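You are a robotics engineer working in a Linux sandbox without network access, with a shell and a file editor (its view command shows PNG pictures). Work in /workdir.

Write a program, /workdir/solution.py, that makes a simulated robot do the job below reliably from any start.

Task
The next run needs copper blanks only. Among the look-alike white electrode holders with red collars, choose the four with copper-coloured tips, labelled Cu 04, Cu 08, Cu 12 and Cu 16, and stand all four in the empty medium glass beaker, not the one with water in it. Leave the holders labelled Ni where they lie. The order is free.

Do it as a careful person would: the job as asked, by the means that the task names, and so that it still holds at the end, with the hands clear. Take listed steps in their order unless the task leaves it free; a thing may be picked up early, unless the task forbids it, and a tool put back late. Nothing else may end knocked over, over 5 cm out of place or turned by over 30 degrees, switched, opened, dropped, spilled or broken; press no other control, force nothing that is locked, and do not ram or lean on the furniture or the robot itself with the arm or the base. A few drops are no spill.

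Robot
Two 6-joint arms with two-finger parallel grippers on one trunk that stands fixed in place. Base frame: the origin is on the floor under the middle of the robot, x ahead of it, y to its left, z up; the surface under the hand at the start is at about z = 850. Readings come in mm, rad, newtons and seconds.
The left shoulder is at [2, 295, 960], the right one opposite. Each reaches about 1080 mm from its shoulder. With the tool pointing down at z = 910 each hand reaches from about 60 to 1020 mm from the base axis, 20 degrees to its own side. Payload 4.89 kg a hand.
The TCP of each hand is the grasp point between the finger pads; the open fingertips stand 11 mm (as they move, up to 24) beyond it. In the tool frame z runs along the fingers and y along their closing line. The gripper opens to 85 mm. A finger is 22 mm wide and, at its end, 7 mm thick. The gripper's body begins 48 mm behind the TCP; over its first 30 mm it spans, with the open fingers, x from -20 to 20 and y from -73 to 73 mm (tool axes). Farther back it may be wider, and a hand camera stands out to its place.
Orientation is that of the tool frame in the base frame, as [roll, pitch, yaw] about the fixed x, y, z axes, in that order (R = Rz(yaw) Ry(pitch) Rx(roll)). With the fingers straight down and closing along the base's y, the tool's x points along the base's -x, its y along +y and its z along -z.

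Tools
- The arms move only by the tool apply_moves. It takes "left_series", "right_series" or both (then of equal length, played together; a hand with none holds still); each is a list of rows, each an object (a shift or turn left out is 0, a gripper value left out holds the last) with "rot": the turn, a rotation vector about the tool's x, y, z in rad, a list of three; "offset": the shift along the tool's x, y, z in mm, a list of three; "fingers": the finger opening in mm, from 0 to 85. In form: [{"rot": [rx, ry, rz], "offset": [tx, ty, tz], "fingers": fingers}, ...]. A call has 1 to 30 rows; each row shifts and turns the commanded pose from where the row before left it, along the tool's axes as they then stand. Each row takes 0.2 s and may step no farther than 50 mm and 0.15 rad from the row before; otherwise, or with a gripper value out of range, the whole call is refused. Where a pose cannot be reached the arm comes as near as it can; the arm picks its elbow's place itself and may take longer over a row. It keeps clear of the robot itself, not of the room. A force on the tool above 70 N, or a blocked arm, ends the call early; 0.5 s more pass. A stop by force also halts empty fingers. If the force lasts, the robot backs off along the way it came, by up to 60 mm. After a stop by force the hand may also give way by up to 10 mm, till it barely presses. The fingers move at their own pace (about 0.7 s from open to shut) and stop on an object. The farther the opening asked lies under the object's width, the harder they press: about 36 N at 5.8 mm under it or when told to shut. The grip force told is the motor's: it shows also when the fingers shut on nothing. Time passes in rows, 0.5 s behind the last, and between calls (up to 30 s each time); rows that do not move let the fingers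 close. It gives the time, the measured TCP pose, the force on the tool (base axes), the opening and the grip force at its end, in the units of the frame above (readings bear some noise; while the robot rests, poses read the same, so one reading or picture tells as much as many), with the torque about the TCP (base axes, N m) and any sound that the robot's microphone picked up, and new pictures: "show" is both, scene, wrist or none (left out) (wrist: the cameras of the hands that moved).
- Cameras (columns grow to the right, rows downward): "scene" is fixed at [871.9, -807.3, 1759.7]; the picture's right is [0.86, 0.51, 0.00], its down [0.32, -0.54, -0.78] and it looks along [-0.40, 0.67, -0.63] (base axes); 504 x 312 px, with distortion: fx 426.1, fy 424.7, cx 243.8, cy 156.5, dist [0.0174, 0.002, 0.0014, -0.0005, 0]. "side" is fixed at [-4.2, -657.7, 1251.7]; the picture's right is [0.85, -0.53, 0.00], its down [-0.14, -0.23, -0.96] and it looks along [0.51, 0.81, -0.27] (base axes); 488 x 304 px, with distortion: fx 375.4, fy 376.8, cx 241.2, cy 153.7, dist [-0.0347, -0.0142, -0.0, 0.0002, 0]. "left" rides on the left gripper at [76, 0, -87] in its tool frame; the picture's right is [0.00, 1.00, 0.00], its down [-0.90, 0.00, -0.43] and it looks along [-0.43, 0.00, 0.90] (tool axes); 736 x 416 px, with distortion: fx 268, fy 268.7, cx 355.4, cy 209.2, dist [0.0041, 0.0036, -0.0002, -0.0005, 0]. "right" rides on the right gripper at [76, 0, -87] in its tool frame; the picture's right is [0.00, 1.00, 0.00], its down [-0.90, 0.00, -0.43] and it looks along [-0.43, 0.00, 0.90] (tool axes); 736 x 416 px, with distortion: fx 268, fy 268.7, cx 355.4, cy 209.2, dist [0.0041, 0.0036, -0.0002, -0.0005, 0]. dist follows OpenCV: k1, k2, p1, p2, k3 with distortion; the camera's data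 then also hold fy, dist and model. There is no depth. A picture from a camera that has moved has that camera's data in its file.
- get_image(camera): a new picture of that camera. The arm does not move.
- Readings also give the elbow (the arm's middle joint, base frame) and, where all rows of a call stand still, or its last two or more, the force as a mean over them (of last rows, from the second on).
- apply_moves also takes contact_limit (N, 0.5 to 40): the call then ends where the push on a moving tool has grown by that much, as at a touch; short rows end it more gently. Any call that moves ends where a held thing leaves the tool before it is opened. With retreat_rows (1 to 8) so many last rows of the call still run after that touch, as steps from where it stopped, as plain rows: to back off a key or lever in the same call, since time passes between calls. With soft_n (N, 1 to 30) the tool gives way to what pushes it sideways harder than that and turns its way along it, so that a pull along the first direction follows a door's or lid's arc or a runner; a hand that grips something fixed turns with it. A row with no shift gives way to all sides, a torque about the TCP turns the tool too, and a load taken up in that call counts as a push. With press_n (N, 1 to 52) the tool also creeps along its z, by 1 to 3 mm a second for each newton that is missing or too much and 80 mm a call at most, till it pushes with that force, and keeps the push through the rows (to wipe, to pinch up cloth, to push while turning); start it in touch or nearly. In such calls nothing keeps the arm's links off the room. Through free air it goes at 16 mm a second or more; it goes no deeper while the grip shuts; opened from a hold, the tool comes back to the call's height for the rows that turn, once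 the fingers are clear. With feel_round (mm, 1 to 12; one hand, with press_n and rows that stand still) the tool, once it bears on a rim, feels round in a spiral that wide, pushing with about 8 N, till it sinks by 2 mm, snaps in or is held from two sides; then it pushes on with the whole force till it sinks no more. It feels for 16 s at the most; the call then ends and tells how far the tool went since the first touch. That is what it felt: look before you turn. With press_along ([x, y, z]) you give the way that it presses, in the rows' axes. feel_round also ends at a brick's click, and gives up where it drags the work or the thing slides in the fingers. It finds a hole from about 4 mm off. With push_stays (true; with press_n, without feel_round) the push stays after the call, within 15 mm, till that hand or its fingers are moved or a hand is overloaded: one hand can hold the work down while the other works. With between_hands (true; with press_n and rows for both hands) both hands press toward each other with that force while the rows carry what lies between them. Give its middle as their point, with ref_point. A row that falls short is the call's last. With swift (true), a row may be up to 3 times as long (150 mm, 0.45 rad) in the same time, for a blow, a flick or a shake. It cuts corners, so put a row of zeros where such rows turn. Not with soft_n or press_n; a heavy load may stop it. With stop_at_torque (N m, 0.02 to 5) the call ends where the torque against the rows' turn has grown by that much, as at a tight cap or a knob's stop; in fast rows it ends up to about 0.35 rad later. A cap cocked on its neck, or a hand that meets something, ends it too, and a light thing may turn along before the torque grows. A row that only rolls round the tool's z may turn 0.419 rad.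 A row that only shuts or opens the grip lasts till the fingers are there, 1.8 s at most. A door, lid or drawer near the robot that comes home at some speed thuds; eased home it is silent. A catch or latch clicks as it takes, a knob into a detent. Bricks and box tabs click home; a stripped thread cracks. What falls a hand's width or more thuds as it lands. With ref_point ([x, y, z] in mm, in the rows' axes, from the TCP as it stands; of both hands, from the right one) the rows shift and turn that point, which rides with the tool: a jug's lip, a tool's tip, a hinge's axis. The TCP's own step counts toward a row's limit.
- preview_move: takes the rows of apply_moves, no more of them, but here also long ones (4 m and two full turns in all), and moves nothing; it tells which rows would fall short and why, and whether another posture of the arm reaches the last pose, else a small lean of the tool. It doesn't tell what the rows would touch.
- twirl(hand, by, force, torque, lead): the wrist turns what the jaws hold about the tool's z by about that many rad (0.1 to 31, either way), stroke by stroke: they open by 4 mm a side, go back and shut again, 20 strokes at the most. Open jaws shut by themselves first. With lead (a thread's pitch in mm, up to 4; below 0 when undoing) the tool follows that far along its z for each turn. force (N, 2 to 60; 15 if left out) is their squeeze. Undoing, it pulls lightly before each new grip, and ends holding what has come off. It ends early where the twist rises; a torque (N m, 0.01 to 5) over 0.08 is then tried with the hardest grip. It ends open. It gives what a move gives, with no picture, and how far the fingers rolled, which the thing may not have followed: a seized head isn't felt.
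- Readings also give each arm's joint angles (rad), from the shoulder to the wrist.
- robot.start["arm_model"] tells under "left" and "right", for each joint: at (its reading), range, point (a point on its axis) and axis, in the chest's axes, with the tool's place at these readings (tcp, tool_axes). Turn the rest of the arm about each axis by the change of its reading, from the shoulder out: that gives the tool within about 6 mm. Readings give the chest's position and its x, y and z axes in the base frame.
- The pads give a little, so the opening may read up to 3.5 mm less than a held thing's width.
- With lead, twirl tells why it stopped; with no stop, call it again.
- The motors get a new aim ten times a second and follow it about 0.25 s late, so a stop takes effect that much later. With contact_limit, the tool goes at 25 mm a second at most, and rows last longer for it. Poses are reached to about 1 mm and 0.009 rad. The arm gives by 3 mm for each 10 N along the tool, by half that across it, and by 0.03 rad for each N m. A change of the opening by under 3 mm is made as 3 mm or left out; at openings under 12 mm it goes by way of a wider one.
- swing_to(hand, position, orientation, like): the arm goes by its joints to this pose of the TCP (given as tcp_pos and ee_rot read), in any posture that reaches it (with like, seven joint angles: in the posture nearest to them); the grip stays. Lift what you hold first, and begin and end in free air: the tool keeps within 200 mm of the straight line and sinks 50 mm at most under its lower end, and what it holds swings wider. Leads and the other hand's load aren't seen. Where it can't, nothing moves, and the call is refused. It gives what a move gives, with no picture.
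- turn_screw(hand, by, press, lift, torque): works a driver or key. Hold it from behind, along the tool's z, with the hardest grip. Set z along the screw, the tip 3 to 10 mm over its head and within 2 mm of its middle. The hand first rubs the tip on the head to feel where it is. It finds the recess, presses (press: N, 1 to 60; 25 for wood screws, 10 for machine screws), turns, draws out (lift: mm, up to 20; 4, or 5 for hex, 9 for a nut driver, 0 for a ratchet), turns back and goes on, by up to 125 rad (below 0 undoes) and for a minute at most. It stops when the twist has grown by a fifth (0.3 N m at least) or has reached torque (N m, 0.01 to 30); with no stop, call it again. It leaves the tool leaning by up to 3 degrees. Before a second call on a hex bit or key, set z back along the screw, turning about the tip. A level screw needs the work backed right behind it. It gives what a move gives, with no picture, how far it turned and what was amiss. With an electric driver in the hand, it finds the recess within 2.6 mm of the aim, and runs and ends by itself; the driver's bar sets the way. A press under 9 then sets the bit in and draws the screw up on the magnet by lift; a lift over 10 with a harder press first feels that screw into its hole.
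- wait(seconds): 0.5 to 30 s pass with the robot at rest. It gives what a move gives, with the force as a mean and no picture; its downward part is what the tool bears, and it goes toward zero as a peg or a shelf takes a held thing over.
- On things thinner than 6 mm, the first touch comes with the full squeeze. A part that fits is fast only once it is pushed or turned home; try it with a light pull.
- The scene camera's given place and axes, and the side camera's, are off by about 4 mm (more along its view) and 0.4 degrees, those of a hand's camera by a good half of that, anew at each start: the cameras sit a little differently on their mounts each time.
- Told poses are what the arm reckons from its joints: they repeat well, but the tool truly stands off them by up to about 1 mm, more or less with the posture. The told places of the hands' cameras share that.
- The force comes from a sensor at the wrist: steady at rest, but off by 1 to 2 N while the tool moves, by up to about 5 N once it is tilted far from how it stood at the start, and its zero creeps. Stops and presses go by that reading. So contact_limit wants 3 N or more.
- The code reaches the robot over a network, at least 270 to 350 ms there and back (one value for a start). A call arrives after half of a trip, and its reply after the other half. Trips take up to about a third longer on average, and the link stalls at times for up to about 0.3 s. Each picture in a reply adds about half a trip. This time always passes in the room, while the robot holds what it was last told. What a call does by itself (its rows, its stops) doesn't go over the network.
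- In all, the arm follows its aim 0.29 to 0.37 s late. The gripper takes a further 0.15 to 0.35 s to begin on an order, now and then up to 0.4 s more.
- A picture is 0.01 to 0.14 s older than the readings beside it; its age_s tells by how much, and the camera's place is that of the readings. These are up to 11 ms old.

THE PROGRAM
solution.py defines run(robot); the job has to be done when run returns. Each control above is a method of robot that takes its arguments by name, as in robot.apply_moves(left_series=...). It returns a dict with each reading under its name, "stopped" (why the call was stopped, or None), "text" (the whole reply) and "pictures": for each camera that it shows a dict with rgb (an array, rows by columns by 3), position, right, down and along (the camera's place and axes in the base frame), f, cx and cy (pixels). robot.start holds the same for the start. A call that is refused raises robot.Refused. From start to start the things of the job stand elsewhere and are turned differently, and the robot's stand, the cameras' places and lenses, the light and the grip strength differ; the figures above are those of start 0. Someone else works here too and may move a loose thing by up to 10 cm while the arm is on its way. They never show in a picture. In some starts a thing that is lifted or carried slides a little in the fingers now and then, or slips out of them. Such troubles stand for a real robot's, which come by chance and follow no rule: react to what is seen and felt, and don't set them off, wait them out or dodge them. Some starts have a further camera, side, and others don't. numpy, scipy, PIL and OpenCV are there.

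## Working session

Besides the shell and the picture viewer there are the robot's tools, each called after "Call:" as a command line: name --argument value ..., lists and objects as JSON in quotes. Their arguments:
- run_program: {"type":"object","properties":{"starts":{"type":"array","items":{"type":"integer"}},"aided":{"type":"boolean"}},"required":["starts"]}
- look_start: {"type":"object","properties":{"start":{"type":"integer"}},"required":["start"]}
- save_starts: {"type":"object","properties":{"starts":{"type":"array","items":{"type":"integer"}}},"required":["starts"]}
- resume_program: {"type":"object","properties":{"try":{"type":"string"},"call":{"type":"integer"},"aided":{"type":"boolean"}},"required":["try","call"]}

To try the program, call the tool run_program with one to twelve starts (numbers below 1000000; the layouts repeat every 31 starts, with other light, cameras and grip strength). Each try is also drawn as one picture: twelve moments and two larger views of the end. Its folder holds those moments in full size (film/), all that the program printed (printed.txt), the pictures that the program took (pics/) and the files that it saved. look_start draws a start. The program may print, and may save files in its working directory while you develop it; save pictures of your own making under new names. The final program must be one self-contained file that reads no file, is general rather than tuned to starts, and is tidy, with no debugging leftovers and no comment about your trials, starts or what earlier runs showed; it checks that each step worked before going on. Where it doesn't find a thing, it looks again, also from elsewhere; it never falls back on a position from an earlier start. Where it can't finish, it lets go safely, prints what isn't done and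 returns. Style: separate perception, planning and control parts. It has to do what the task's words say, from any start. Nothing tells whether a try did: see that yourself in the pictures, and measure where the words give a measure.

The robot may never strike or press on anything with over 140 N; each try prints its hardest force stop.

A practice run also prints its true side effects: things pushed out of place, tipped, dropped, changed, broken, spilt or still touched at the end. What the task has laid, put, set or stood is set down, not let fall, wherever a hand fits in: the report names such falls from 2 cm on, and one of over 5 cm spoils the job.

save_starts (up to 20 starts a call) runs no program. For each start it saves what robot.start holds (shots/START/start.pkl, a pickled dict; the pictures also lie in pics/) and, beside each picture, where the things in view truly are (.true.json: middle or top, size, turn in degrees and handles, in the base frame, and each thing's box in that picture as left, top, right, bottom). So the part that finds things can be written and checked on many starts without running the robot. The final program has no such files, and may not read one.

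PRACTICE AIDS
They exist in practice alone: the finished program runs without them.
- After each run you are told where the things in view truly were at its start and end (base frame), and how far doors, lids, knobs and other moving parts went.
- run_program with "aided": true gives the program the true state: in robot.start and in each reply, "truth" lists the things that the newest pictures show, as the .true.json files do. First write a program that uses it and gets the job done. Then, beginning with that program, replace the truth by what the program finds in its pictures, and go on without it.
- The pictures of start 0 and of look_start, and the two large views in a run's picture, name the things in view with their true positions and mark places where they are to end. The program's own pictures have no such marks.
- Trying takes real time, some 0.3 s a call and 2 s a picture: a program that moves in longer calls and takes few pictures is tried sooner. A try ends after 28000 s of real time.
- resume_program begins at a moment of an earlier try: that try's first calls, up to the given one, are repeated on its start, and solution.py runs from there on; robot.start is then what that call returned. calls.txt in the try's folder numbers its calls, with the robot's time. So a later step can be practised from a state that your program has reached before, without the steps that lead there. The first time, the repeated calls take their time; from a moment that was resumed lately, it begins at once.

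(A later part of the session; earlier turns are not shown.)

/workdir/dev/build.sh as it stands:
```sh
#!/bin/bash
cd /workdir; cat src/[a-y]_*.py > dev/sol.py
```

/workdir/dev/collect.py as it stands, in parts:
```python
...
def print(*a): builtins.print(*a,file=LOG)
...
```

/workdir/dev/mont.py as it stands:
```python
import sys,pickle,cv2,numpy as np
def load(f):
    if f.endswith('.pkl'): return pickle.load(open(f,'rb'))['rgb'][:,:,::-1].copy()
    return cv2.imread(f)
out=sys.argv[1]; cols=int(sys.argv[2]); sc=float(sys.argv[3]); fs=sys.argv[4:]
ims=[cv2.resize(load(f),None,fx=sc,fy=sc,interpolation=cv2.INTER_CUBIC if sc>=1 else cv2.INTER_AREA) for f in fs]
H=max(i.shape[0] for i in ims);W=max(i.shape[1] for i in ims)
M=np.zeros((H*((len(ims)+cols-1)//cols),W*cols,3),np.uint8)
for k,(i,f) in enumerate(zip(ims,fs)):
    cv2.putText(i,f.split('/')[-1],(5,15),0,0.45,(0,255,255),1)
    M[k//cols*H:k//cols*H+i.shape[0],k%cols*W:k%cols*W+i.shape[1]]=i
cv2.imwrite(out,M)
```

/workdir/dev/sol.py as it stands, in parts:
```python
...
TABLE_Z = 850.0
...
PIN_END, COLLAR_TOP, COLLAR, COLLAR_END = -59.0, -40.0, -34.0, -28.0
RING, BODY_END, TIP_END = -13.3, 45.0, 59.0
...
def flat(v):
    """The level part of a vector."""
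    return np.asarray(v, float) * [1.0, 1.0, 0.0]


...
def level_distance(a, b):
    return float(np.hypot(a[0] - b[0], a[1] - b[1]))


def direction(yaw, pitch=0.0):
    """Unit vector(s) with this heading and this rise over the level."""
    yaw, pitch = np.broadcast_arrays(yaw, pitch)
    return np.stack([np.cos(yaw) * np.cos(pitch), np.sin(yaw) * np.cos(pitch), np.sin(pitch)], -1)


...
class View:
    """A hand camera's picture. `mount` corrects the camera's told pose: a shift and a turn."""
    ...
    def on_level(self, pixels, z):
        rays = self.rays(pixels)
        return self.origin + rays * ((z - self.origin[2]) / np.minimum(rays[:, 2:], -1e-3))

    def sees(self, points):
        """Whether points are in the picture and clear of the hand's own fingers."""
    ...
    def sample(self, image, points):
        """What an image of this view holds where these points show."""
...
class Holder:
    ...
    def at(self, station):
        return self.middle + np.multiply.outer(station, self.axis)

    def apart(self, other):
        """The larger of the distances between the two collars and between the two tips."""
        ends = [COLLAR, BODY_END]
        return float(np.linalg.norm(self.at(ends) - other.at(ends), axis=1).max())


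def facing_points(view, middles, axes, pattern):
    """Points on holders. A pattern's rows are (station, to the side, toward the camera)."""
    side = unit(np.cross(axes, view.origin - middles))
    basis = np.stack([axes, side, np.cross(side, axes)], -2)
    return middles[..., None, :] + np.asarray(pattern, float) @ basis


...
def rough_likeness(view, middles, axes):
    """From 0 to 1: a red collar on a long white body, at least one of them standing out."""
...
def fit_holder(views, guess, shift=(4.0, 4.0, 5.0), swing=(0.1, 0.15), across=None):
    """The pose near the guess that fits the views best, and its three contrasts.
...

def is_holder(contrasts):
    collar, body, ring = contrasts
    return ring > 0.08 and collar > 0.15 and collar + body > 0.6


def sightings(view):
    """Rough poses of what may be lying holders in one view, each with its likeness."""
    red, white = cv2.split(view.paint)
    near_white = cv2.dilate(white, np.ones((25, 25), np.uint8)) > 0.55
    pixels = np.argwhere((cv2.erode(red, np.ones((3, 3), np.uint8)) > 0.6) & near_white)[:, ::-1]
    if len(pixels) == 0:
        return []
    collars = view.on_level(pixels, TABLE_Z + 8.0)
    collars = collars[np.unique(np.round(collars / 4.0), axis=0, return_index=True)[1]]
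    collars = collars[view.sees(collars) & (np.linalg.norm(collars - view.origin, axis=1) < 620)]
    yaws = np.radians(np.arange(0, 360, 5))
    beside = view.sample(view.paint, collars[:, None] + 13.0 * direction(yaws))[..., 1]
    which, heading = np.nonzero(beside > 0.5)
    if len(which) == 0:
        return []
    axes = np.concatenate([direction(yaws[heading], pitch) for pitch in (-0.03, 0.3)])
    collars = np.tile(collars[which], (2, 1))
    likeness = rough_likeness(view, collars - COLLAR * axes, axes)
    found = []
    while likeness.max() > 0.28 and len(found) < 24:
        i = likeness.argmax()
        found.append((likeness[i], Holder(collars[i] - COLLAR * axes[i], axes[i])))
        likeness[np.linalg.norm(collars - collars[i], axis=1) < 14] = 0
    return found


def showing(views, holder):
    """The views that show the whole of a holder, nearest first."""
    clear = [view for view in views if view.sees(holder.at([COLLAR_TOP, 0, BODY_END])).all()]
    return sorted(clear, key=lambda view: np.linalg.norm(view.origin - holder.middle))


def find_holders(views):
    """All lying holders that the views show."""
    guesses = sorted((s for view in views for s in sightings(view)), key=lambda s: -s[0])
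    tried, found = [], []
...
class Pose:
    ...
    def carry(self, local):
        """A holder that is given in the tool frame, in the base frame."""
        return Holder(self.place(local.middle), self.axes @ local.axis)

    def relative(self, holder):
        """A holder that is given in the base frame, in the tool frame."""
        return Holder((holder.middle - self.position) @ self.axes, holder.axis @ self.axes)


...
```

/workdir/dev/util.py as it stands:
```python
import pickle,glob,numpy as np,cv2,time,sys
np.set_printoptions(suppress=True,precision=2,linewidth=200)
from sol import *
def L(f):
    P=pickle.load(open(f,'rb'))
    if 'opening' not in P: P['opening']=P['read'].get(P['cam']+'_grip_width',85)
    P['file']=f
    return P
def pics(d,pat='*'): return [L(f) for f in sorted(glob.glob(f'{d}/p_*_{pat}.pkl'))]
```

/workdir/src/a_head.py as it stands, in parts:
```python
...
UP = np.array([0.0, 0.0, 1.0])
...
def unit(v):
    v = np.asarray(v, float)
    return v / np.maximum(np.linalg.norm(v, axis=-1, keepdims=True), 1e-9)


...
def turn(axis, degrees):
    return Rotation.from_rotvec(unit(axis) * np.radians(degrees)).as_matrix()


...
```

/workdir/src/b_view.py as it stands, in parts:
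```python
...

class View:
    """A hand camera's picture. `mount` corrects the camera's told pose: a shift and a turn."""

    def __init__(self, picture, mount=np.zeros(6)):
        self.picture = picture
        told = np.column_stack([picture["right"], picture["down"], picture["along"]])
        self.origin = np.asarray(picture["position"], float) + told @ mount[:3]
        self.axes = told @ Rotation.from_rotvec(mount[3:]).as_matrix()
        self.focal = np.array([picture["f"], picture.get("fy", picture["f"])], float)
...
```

```bash
cd /workdir && python3 - <<'E'
s=open('src/c_holders.py').read()
i=s.index('def is_holder')
s=s[:i]+'''def is_holder(contrasts):
    collar, body, ring = contrasts
    return ring > 0.08 and collar > 0.15 and collar + body > 0.6


def sightings(view):
    """Rough poses of what may be lying holders in one view: rows of a collar's place and an axis."""
    red, white = cv2.split(view.paint)
    near_white = cv2.dilate(white, np.ones((25, 25), np.uint8)) > 0.55
    pixels = np.argwhere((cv2.erode(red, np.ones((3, 3), np.uint8)) > 0.6) & near_white)[:, ::-1]
    if len(pixels) == 0:
        return np.empty((0, 6))
    collars = view.on_level(pixels, TABLE_Z + 8.0)
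    collars = collars[np.unique(np.round(collars / 4.0), axis=0, return_index=True)[1]]
    collars = collars[view.sees(collars) & (np.linalg.norm(collars - view.origin, axis=1) < 520)]
    yaws = np.radians(np.arange(0, 360, 5))
    beside = view.sample(view.paint, collars[:, None] + 13.0 * direction(yaws))[..., 1]
    which, heading = np.nonzero(beside > 0.5)
    axes = np.concatenate([direction(yaws[heading], pitch) for pitch in (-0.3, -0.03, 0.3)])
    collars = np.tile(collars[which], (3, 1))
    likely = rough_likeness(view, collars - COLLAR * axes, axes) > 0.35
    collars, axes = collars[likely], axes[likely]
    rising = (view.origin - collars) / (view.origin - collars)[:, 2:]
    return np.vstack([np.hstack([collars + rise * rising, axes]) for rise in (0.0, 10.0, 20.0)])


def showing(views, holder):
    """The views that show the whole of a holder, nearest first."""
    clear = [view for view in views if view.sees(holder.at([COLLAR_TOP, 0, TIP_END])).all()]
    return sorted(clear, key=lambda view: np.linalg.norm(view.origin - holder.middle))


def find_holders(views, middle, radius):
    """The lying holders that the views show within a circle."""
    collars, axes = np.hsplit(np.vstack([sightings(view) for view in views]), 2)
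    within = np.linalg.norm(flat(collars - middle), axis=1) < radius
    collars, axes = collars[within], axes[within]
    middles, total, weights = collars - COLLAR * axes, 0.0, 1e-12
    for view in views:
        weight = (view.sees(collars) & view.sees(middles + BODY_END * axes)) \\
            / np.sum((middles - view.origin) ** 2, axis=1)
        total, weights = total + weight * rough_likeness(view, middles, axes), weights + weight
    likeness, found = total / weights, []
    while np.any(likeness > 0.3):
        i = likeness.argmax()
        guess = Holder(middles[i], axes[i])
        likeness[(np.linalg.norm(collars - collars[i], axis=1) < 14) & (axes @ axes[i] > 0.8)] = 0
        clear = showing(views, guess)[:4]
        if not clear:
            continue
        holder, contrasts = fit_holder(clear, guess, shift=(5.0, 4.0, 7.0))
        if is_holder(contrasts) and all(level_distance(holder.at(RING), other.at(RING)) > 9
                                        for other in found):
            found.append(holder)
            likeness[(holder.distance(collars) < 13) | (holder.distance(middles) < 9)] = 0
    return found


def copper_tint(views, holder):
    """How much more orange than its surroundings a holder's blade shows, in grey levels.

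    The blade mirrors the room, so only the colours' order counts: a red background has no more
    green than blue, nickel has no more red than green, and copper has both.
    """
    sides, stations = np.arange(-10.0, 10.1, 0.5), np.arange(BODY_END + 3, TIP_END - 1, 0.5)
    pattern = [(station, side, 0.0) for side in sides for station in stations]
    tints = []
    for view in showing(views, holder)[:4]:
        strip = view.sample(view.rgb, facing_points(view, holder.middle, holder.axis, pattern))
        r, g, b = strip.reshape(len(sides), -1, 3).mean(1).T
        orange = (g - b) * np.clip(((r - g) / (r + 20.0) - 0.06) / 0.1, 0, 1)
        tints.append(orange[np.abs(sides) <= 4].max() - np.median(orange[np.abs(sides) >= 6]))
    return float(np.mean(sorted(tints)[-2:])) if tints else 0.0


'''
s=s.replace('''        return float(np.linalg.norm(self.at(ends) - other.at(ends), axis=1).max())
''','''        return float(np.linalg.norm(self.at(ends) - other.at(ends), axis=1).max())

    def distance(self, points, first=PIN_END, last=TIP_END):
        """How far points are from a stretch of the axis."""
        nearest = self.at(np.clip((points - self.middle) @ self.axis, first, last))
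        return np.linalg.norm(points - nearest, axis=-1)
''')
open('src/c_holders.py','w').write(s)
E
dev/build.sh; cat > dev/t_sur.py <<'E'
from util import *
import sol
for d in sorted(glob.glob('runs/005_*')):
    P=pics(d); M={p['cam']:p['mount'] for p in P}
    T=pickle.load(open(d+'/truth.pkl','rb'))
    V=[View(p,M[p['cam']]) for p in P if 'survey' in p['file']]
    t1=time.time()
    H=find_holders(V,np.array([500,0,850.]),600); t2=time.time()
    o=min([np.array(t['centre']) for t in T if t['name']=='electrode holder' and t['centre'][2]<860],key=lambda h:h[1])-np.array([371,-130,856.])
    C=np.array([(371,-130,856),(431,190,856),(660,100,870),(660,-116,870),(371,330,856),(660,-8,870)])+o
    B=[min(H,key=lambda h:np.linalg.norm(h.middle-c)) for c in C]
    print(d[-2:],[round(np.linalg.norm(h.middle-c)) for h,c in zip(B,C)],[round(copper_tint(V,h),1) for h in B],[np.round(h.middle-o).astype(int).tolist() for h in H if h not in B and (h.middle-o)[0]<800],[round(copper_tint(V,h),1) for h in H if h not in B],round(t2-t1,1))
E
python3 dev/t_sur.py
cat > dev/t_cu.py <<'E'
from util import *
D=pickle.load(open('dev/ins.pkl','rb'))
R={}
for d,k,n,f,c,a in D:
    p=L(f); v=View(p,p['mount']); R.setdefault((n,k),[]).append(copper_tint([v],Holder(c,a)))
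for n in sorted({k[0] for k in R}): print(n,[('Ni' if k in(0,3) else 'Cu',round(min(R[n,k]),1),round(max(R[n,k]),1)) for k in range(6)])
E
python3 dev/t_cu.py
```

```text
40 [2, 2, 4, 1, 3, 2] [10.2, 12.3, 16.2, 14.1, 0.0, 3.6] [[372, 314, 873]] [6.3, 3.4, 5.1, 4.9, 2.1, 5.7, 5.1, 3.9, 4.7, 0.0] 14.6
41 [4, 2, 3, 2, 2, 7] [14.3, 12.2, 11.9, 11.6, 0.0, 0.7] [] [6.2, 3.5, 3.6, 4.0, 4.2, 3.1, 2.8, 4.5, 4.1] 17.4
42 [2, 2, 1, 2, 2, 2] [10.4, 12.2, 15.1, 13.6, 0.0, 1.3] [] [5.3, 2.2, 3.1, 4.3, 3.2, 4.1, 2.4, 3.5, 3.4, 4.8, 4.4] 12.7
43 [1, 1, 4, 2, 1, 2] [13.7, 12.9, 11.7, 14.0, 0.0, 8.1] [] [6.4, 6.1, 6.6, 6.9, 4.8, 4.9, 5.4, 5.9, 6.1, 5.6] 16.9
44 [1, 1, 1, 2, 2, 1] [11.8, 11.8, 14.0, 11.0, 0.0, 2.9] [] [4.8, 5.3, 3.7, 4.5, 3.4, 2.2, 4.8, 3.0, 3.8, 3.9, 5.6, 2.1, 3.5] 14.3
45 [1, 1, 1, 2, 1, 1] [11.7, 8.8, 12.6, 10.7, 0.0, 5.4] [] [4.8, 3.0, 4.5, 6.2, 1.8, 5.3, 3.0, 3.8, 4.6, 2.5, 4.1] 14.0
46 [1, 1, 2, 2, 1, 2] [12.4, 12.2, 10.7, 9.8, 0.1, 5.3] [] [2.9, 2.4] 11.7
48 [1, 2, 2, 2, 2, 2] [9.8, 12.2, 9.8, 12.5, 0.0, 5.0] [] [4.4, 3.9, 0.6, 5.6, 4.4, 4.7, 2.4, 5.7, 0.8] 13.4
hiM [('Ni', 0.0, 0.0), ('Cu', 15.1, 18.9), ('Cu', 13.5, 17.0), ('Ni', -0.4, 0.6), ('Cu', 13.2, 18.7), ('Cu', 14.2, 22.1)]
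hiP [('Ni', 0.0, 2.5), ('Cu', 11.6, 16.5), ('Cu', 11.3, 20.7), ('Ni', 2.1, 4.7), ('Cu', 16.8, 23.0), ('Cu', 11.5, 18.9)]
loM [('Ni', 0.0, 0.6), ('Cu', 21.5, 21.6), ('Cu', 11.9, 18.3), ('Ni', 0.5, 1.8), ('Cu', 13.5, 19.8), ('Cu', 17.5, 29.9)]
loP [('Ni', 0.0, 2.0), ('Cu', 18.4, 25.5), ('Cu', 17.3, 23.8), ('Ni', 1.8, 4.0), ('Cu', 14.4, 23.6), ('Cu', 15.9, 19.3)]
miM [('Ni', 0.0, 0.0), ('Cu', 0.0, 0.0), ('Cu', 0.0, 17.7), ('Ni', -0.2, 1.3), ('Cu', 0.0, 19.9), ('Cu', 0.0, 0.0)]
top [('Ni', 0.0, 0.0), ('Cu', 10.7, 17.5), ('Cu', 11.2, 24.1), ('Ni', 0.3, 1.0), ('Cu', 11.1, 15.2), ('Cu', 12.3, 16.6)]
```

```bash
cd /workdir && cat > dev/t_cu2.py <<'E'
from util import *
sides, stations = np.arange(-10.0, 10.1, 0.5), np.arange(BODY_END + 4, TIP_END - 1, 0.5)
pattern = [(station, side, 0.0) for side in sides for station in stations]
OUT=[]
for d in sorted(glob.glob('runs/005_*')):
    P=pics(d); M={p['cam']:p['mount'] for p in P}
    T=pickle.load(open(d+'/truth.pkl','rb'))
    V=[View(p,M[p['cam']]) for p in P]
    o=min([np.array(t['centre']) for t in T if t['name']=='electrode holder' and t['centre'][2]<860],key=lambda h:h[1])-np.array([371,-130,856.])
    C=np.array([(371,-130,856),(431,190,856),(660,100,870),(660,-116,870),(371,330,856),(660,-8,870)])+o
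    H=find_holders(V[:16],np.array([500,0,850.]),600)
    for h in H:
        k=int(np.linalg.norm(C-h.middle,axis=1).argmin()); 
        if np.linalg.norm(C[k]-h.middle)>10:
            if (h.middle-o)[0]<800: continue
            k=6
        for v in showing(V,h):
            dist=np.linalg.norm(v.origin-h.at(52))
            if dist>420: continue
            st=v.sample(v.rgb,facing_points(v,h.middle,h.axis,pattern)).reshape(len(sides),-1,3).mean(1)
            body=v.sample(v.rgb,h.at(np.arange(22,40.))).mean(0)
            e=v.origin-h.at(52)
            OUT.append((d[-2:],k,v.picture['file'].split('_')[-1][:-4],dist,np.degrees(np.arctan2(e[1],e[2])),st,body))
pickle.dump(OUT,open('dev/strips.pkl','wb'))
E
python3 dev/t_cu2.py; cat > dev/t_cu3.py <<'E'
from util import *
O=pickle.load(open('dev/strips.pkl','rb')); sides=np.arange(-10.0, 10.1, 0.5)
def f(st,body,k):
    r,g,b=st.T
    o=np.maximum(g-k*b,0)*np.clip(((r-g)/(r+20)-0.08)/0.12,0,1)
    return o[abs(sides)<=4].max()-np.median(o[abs(sides)>=6])
for kk in (1.0,1.1,1.2):
  print(kk)
  for lo,hi in ((0,260),(260,340),(340,420)):
    for alo,ahi in ((-90,-18),(-18,18),(18,90)):
        row=[]
        for k in range(7):
            x=[f(o[5],o[6],kk) for o in O if o[1]==k and lo<o[3]<=hi and alo<o[4]<=ahi]
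            row.append('%4.1f-%4.1f'%tuple(np.percentile(x,[3,97])) if x else '    -    ')
        print((lo,hi),(alo,ahi),' | '.join(row))
E
python3 dev/t_cu3.py
```

```text
1.0
(0, 260) (-90, -18) 17.6-27.7 | 21.6-21.7 | 11.3-20.4 | 10.7-19.9 |  0.0- 0.0 | -0.8- 1.9 |     -    
(0, 260) (-18, 18) 11.4-16.6 | 10.9-19.2 | 10.9-18.9 | 10.5-21.2 |  0.0- 0.0 |  0.2- 2.2 |  0.0- 0.1
(0, 260) (18, 90) 16.2-20.0 | 18.4-24.8 | 17.3-23.3 | 14.7-24.1 |  0.0- 1.1 |  2.1- 4.4 |     -    
(260, 340) (-90, -18) 10.2-19.6 | 11.0-19.2 | 13.4-16.1 | 13.9-18.8 |  0.0- 0.0 |  0.4- 1.8 | -0.1- 3.2
(260, 340) (-18, 18)  3.8-13.7 |  2.7-13.3 |     -     |     -     |  0.0- 0.0 |     -     |  0.0- 4.1
(260, 340) (18, 90)  8.9-17.6 |  8.6-16.5 | 11.2-20.1 | 16.0-21.2 |  0.0- 0.8 |  1.9- 4.6 |  0.0- 0.1
(340, 420) (-90, -18)     -     |     -     | 11.0-14.0 |     -     |  0.0- 0.0 | -0.3- 0.1 |  0.0- 0.0
(340, 420) (-18, 18)  3.6-11.0 |  2.3-10.7 |  5.4-16.2 |  4.1-13.4 |  0.0- 0.0 | -0.8-11.0 |  0.0- 4.4
(340, 420) (18, 90)  4.2-12.8 |  5.3-17.3 | 10.1-10.1 |  7.8-18.1 |     -     |  0.5- 5.2 |     -    
1.1
(0, 260) (-90, -18) 15.2-23.0 | 17.3-18.9 | 11.0-18.3 | 10.9-17.5 |  0.0- 0.0 | -0.3- 0.9 |     -    
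(0, 260) (-18, 18)  6.0-10.6 |  4.2- 9.6 |  9.4-15.5 |  9.0-17.7 |  0.0- 0.0 |  0.2- 2.7 |  0.0- 0.0
(0, 260) (18, 90) 13.1-15.2 | 13.3-18.8 | 13.5-19.6 | 11.8-20.5 |  0.0- 1.0 |  2.9- 4.9 |     -    
(260, 340) (-90, -18)  7.1-16.7 |  8.7-16.2 | 12.9-15.1 | 13.1-17.7 |  0.0- 0.0 |  0.3- 1.8 |  0.0- 0.0
(260, 340) (-18, 18)  0.9-10.4 |  0.0- 7.7 |     -     |     -     |  0.0- 0.0 |     -     |  0.0- 0.2
(260, 340) (18, 90)  5.2-14.5 |  5.6-13.5 | 14.2-19.8 | 15.6-21.4 |  0.0- 0.7 |  4.2- 6.9 |  0.0- 0.0
(340, 420) (-90, -18)     -     |     -     | 10.7-14.0 |     -     |  0.0- 0.0 | -1.0--0.3 |  0.0- 0.0
(340, 420) (-18, 18)  0.8- 6.3 |  0.0- 6.1 |  4.1-11.0 |  0.7-11.7 |  0.0- 0.0 | -0.6- 6.7 |  0.0- 0.1
(340, 420) (18, 90)  2.0-11.7 |  1.3-15.7 |  8.3- 8.3 |  7.2-22.0 |     -     |  1.1- 7.2 |     -    
1.2
(0, 260) (-90, -18) 12.7-19.2 | 15.0-17.3 | 11.6-17.2 | 11.1-16.8 |  0.0- 0.0 | -0.3- 1.5 |     -    
(0, 260) (-18, 18)  0.7- 5.1 |  0.0- 1.2 |  8.3-13.6 |  7.3-15.2 |  0.0- 0.0 |  0.0- 3.5 |  0.0- 0.0
(0, 260) (18, 90) 10.7-13.1 | 11.0-16.4 | 14.5-20.8 | 11.6-20.9 |  0.0- 0.9 |  3.0- 5.9 |     -    
(260, 340) (-90, -18)  3.9-14.2 |  5.6-14.1 | 13.1-15.7 | 13.8-18.2 |  0.0- 0.0 |  0.2- 2.0 |  0.0- 0.0
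(260, 340) (-18, 18)  0.0- 7.6 |  0.0- 3.6 |     -     |     -     |  0.0- 0.0 |     -     |  0.0- 0.0
(260, 340) (18, 90)  2.5-13.0 |  3.4-11.9 | 13.9-20.0 | 14.8-24.1 |  0.0- 0.5 |  3.9- 6.2 |  0.0- 0.0
(340, 420) (-90, -18)     -     |     -     | 10.4-14.1 |     -     |  0.0- 0.0 | -1.0--0.3 |  0.0- 0.0
(340, 420) (-18, 18)  0.0- 2.8 |  0.0- 2.9 |  0.0- 9.6 |  0.0-10.3 |  0.0- 0.0 | -0.7- 1.8 |  0.0- 0.0
(340, 420) (18, 90)  1.0-11.0 |  0.0-14.4 |  5.9- 5.9 |  1.1-21.7 |     -     |  0.2- 5.3 |     -    
```

```bash
cd /workdir && python3 - <<'E'
s=open('src/c_holders.py').read()
s=s.replace('''    middles, total, weights = collars - COLLAR * axes, 0.0, 1e-12
    for view in views:
        weight = (view.sees(collars) & view.sees(middles + BODY_END * axes)) \\
            / np.sum((middles - view.origin) ** 2, axis=1)
        total, weights = total + weight * rough_likeness(view, middles, axes), weights + weight
    likeness, found = total / weights, []
''','''    middles = collars - COLLAR * axes
    total, weights = np.zeros((2, len(middles)))
    for view in views:
        ranges = np.linalg.norm(middles - view.origin, axis=1)
        seen = np.flatnonzero(ranges < SIGHT)
        seen = seen[view.sees(collars[seen]) & view.sees(middles[seen] + BODY_END * axes[seen])]
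        total[seen] += rough_likeness(view, middles[seen], axes[seen]) / ranges[seen] ** 2
        weights[seen] += 1 / ranges[seen] ** 2
    likeness, found = total / np.maximum(weights, 1e-12), []
''')
s=s.replace('axis=1) < 520)]','axis=1) < SIGHT)]')
s=s.replace('''        if is_holder(contrasts) and all(level_distance(holder.at(RING), other.at(RING)) > 9
                                        for other in found):
''','''        ray = unit(holder.at(RING) - clear[0].origin)
        gaps = [np.linalg.norm(np.cross(other.at(RING) - holder.at(RING), ray)) for other in found]
        if is_holder(contrasts) and min(gaps, default=np.inf) > 8:
''')
s=s.replace("- 0.06) / 0.1, 0, 1)","- 0.08) / 0.12, 0, 1)").replace("float(np.mean(sorted(tints)[-2:]))","float(np.mean(tints))").replace("np.arange(BODY_END + 3, TIP_END","np.arange(BODY_END + 4, TIP_END")
open('src/c_holders.py','w').write(s)
s=open('src/b_view.py').read()
s=s.replace('''class View:''','''SIGHT = 520.0                       # a hand camera shows enough detail up to this range


class View:''')
open('src/b_view.py','w').write(s)
s=open('src/e_beaker.py').read()
s=s.replace("< 520)","< SIGHT)")
open('src/e_beaker.py','w').write(s)
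E
dev/build.sh; python3 dev/t_sur.py; python3 dev/mont.py view/a.png 2 1 runs/004_start2/p_03[3-8]*.pkl
```

```text
40 [2, 2, 2, 1, 3, 2] [7.8, 9.3, 13.6, 10.0, 0.0, 2.1] [[372, 314, 873]] [4.1, 1.7, 0.5, 3.2, 4.6, 3.7, 1.9, 0.0, 3.1, 0.0] 15.9
41 [4, 2, 3, 2, 2, 7] [11.0, 9.0, 10.0, 8.9, 0.0, -0.0] [] [2.8, 2.1, 2.2, 1.3, 0.8, 0.7, 2.0, 2.9, 1.2] 18.3
42 [2, 2, 1, 2, 2, 2] [7.7, 9.2, 12.0, 9.6, 0.0, 1.3] [] [4.4, 1.3, 2.2, 1.0, 2.8, 1.1, 1.8, 2.3, 1.3, 4.4] 14.0
43 [1, 1, 4, 2, 1, 2] [11.8, 8.1, 10.6, 10.5, 0.0, 4.8] [] [4.3, 4.6, 4.6, 4.5, 2.9, 2.8, 3.1, 3.4, 2.7, 1.5] 17.7
44 [1, 1, 1, 2, 2, 1] [10.2, 8.9, 11.4, 9.8, 0.0, 1.6] [] [1.7, 3.5, 0.8, 2.7, 2.2, 1.0, 2.0, 2.5, 2.0, 0.0] 14.2
45 [1, 1, 1, 2, 1, 1] [9.1, 6.4, 10.9, 6.4, 0.0, 3.1] [] [1.8, 1.9, 3.1, 4.5, 0.6, 3.1, 1.0, 1.8, 2.8, 1.1] 13.9
46 [1, 1, 2, 2, 1, 3] [10.2, 8.4, 8.7, 7.3, 0.0, 3.7] [] [2.8, 2.0] 12.3
48 [1, 2, 2, 2, 2, 2] [6.0, 9.6, 8.2, 8.9, 0.0, 3.0] [] [2.0, 2.5, 0.1, 3.5, 2.3, 3.0, 0.4, 3.0] 13.8
```

View /workdir/view/a.png

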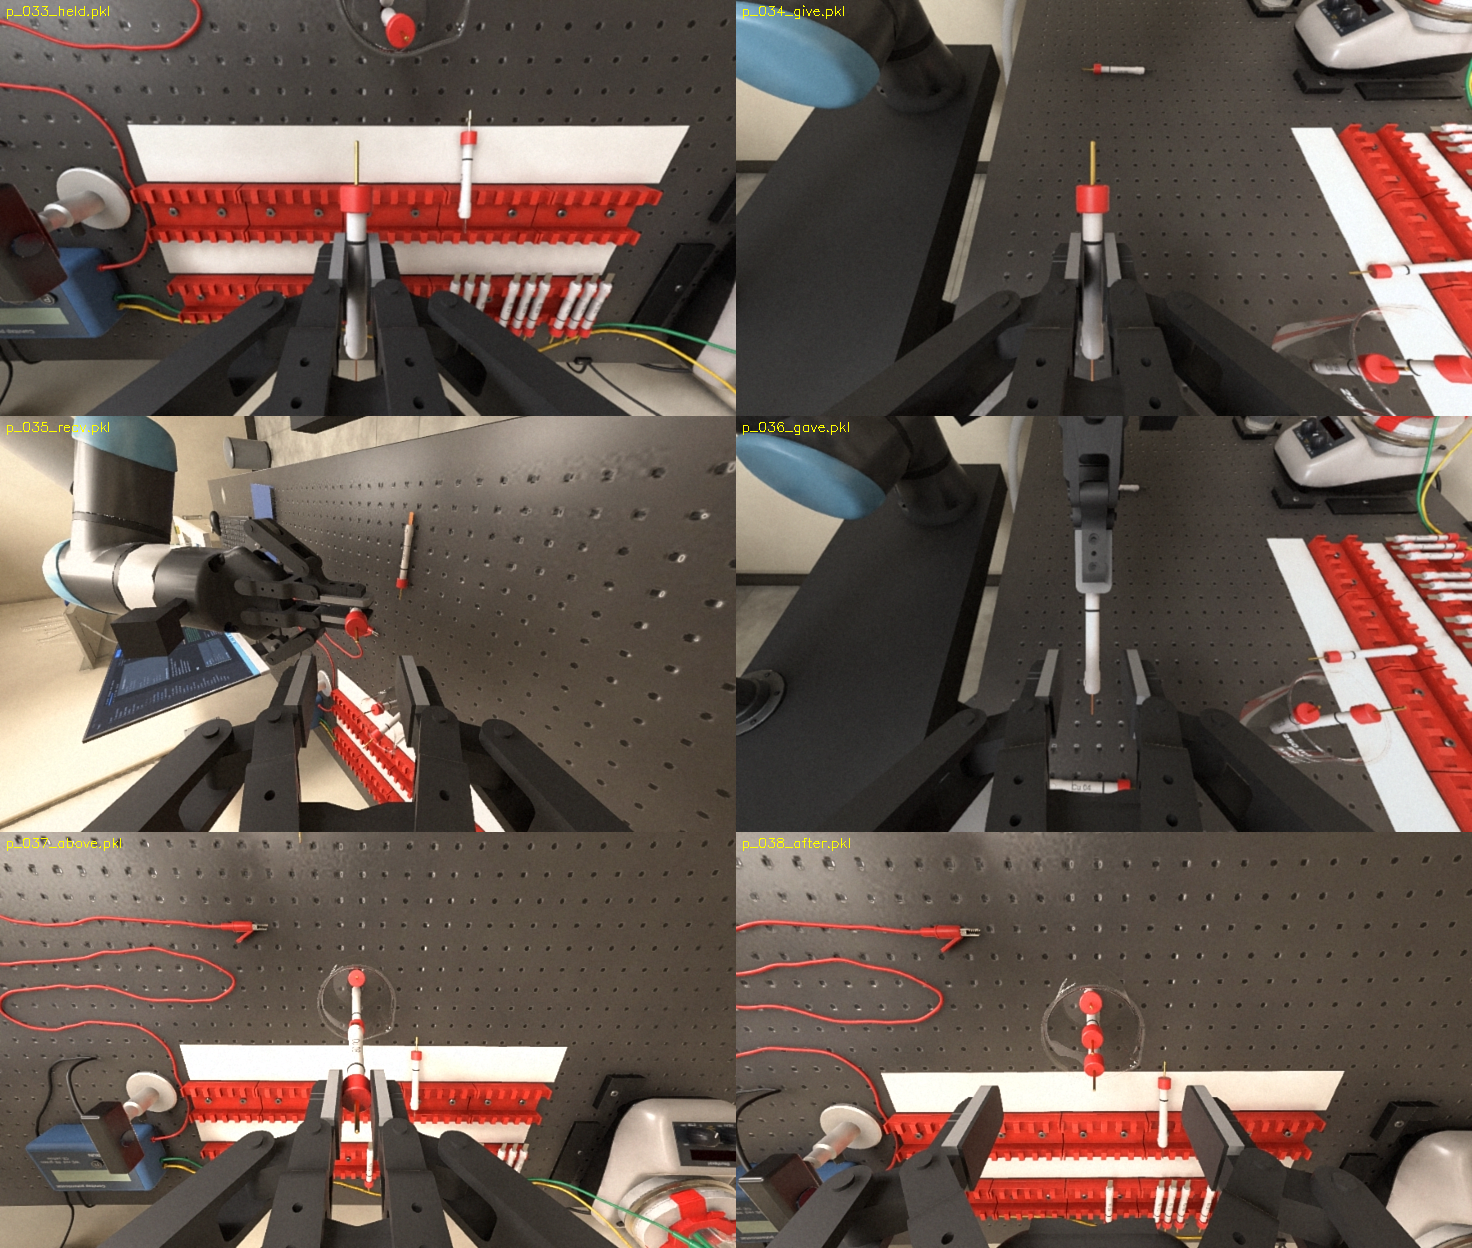

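```bash
cd /workdir && cat > dev/t_hand.py <<'E'
from util import *
MM=pickle.load(open('dev/mounts.pkl','rb')); print(list(MM)[:3])
def pose(p,h): return Pose(np.array(p['read'][h+'_tcp_pos']),Rotation.from_euler('xyz',p['read'][h+'_ee_rot']).as_matrix())
def near(p,c):
    return min([t for t in p['truth'] if t['name']=='electrode holder'],key=lambda t:np.linalg.norm(np.array(t['centre'])-c))
rng=np.random.default_rng(1)
E={k:[] for k in('offer','taken','own')}
for d in sorted(glob.glob('runs/004_*')):
    def V(p): return View(p,MM[d,p['cam']] if (d,p['cam']) in MM else MM[int(d[-1]),p['cam']])
    for k,(gi,re,ga,ab) in enumerate(zip(*(pics(d,n) for n in('give','recv','gave','above')))):
        G=pose(gi,gi['cam']); R=pose(re,re['cam'])
        for name,ps,P,ax in(('offer',[gi,re],G,R.axes[:,2]),('taken',[ga],pose(ga,re['cam']),R.axes[:,2]),('own',[ab],pose(ab,re['cam']),-UP)):
            t=near(ps[0],P.position); c=np.array(t['centre'],float)
            loc=P.relative(Holder(c,ax)); loc.middle[1]=0
            g=P.carry(Holder(loc.middle+rng.uniform(-5,5,3)*[1,0,1],turn([0,1,0],rng.uniform(-6,6))@loc.axis))
            h,con=fit_holder([V(p) for p in ps],g,shift=(5,0.5,4),swing=(0.01,0.1),across=P.axes[:,1])
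            E[name].append([*((h.middle-c)@P.axes),np.degrees(np.arccos(-h.axis[2]))-(t.get('tilt') or 0),*con])
for k,e in E.items():
    e=np.array(e); print(k,'\n',e.mean(0),'\n',e.std(0),'\n',e.min(0),'\n',e.max(0))
E
python3 dev/t_hand.py
```

```text
[('runs/004_start1', 'left'), ('runs/004_start1', 'right'), ('runs/004_start2', 'left')]
offer 
 [-1.56  0.3  -0.13  0.91  0.88  0.17  0.11] 
 [0.93 0.4  0.97 1.21 0.04 0.07 0.06] 
 [-3.32 -0.49 -1.88 -2.28  0.77  0.05  0.  ] 
 [-0.01  1.15  2.54  2.67  0.94  0.3   0.22]
taken 
 [ 0.03  0.06  1.1   0.19 -0.    0.5   0.6 ] 
 [0.81 0.7  0.78 0.76 0.   0.14 0.18] 
 [-1.52 -1.21 -0.29 -1.24 -0.01  0.3   0.3 ] 
 [1.46 1.66 3.05 2.32 0.   0.75 0.91]
own 
 [-1.07  0.47  3.12  2.37  0.74  0.32  0.54] 
 [2.77 0.8  5.09 1.44 0.09 0.11 0.11] 
 [-6.33 -1.22 -9.63 -0.3   0.63  0.06  0.35] 
 [ 6.26  2.4  12.76  5.46  0.96  0.54  0.74]
```

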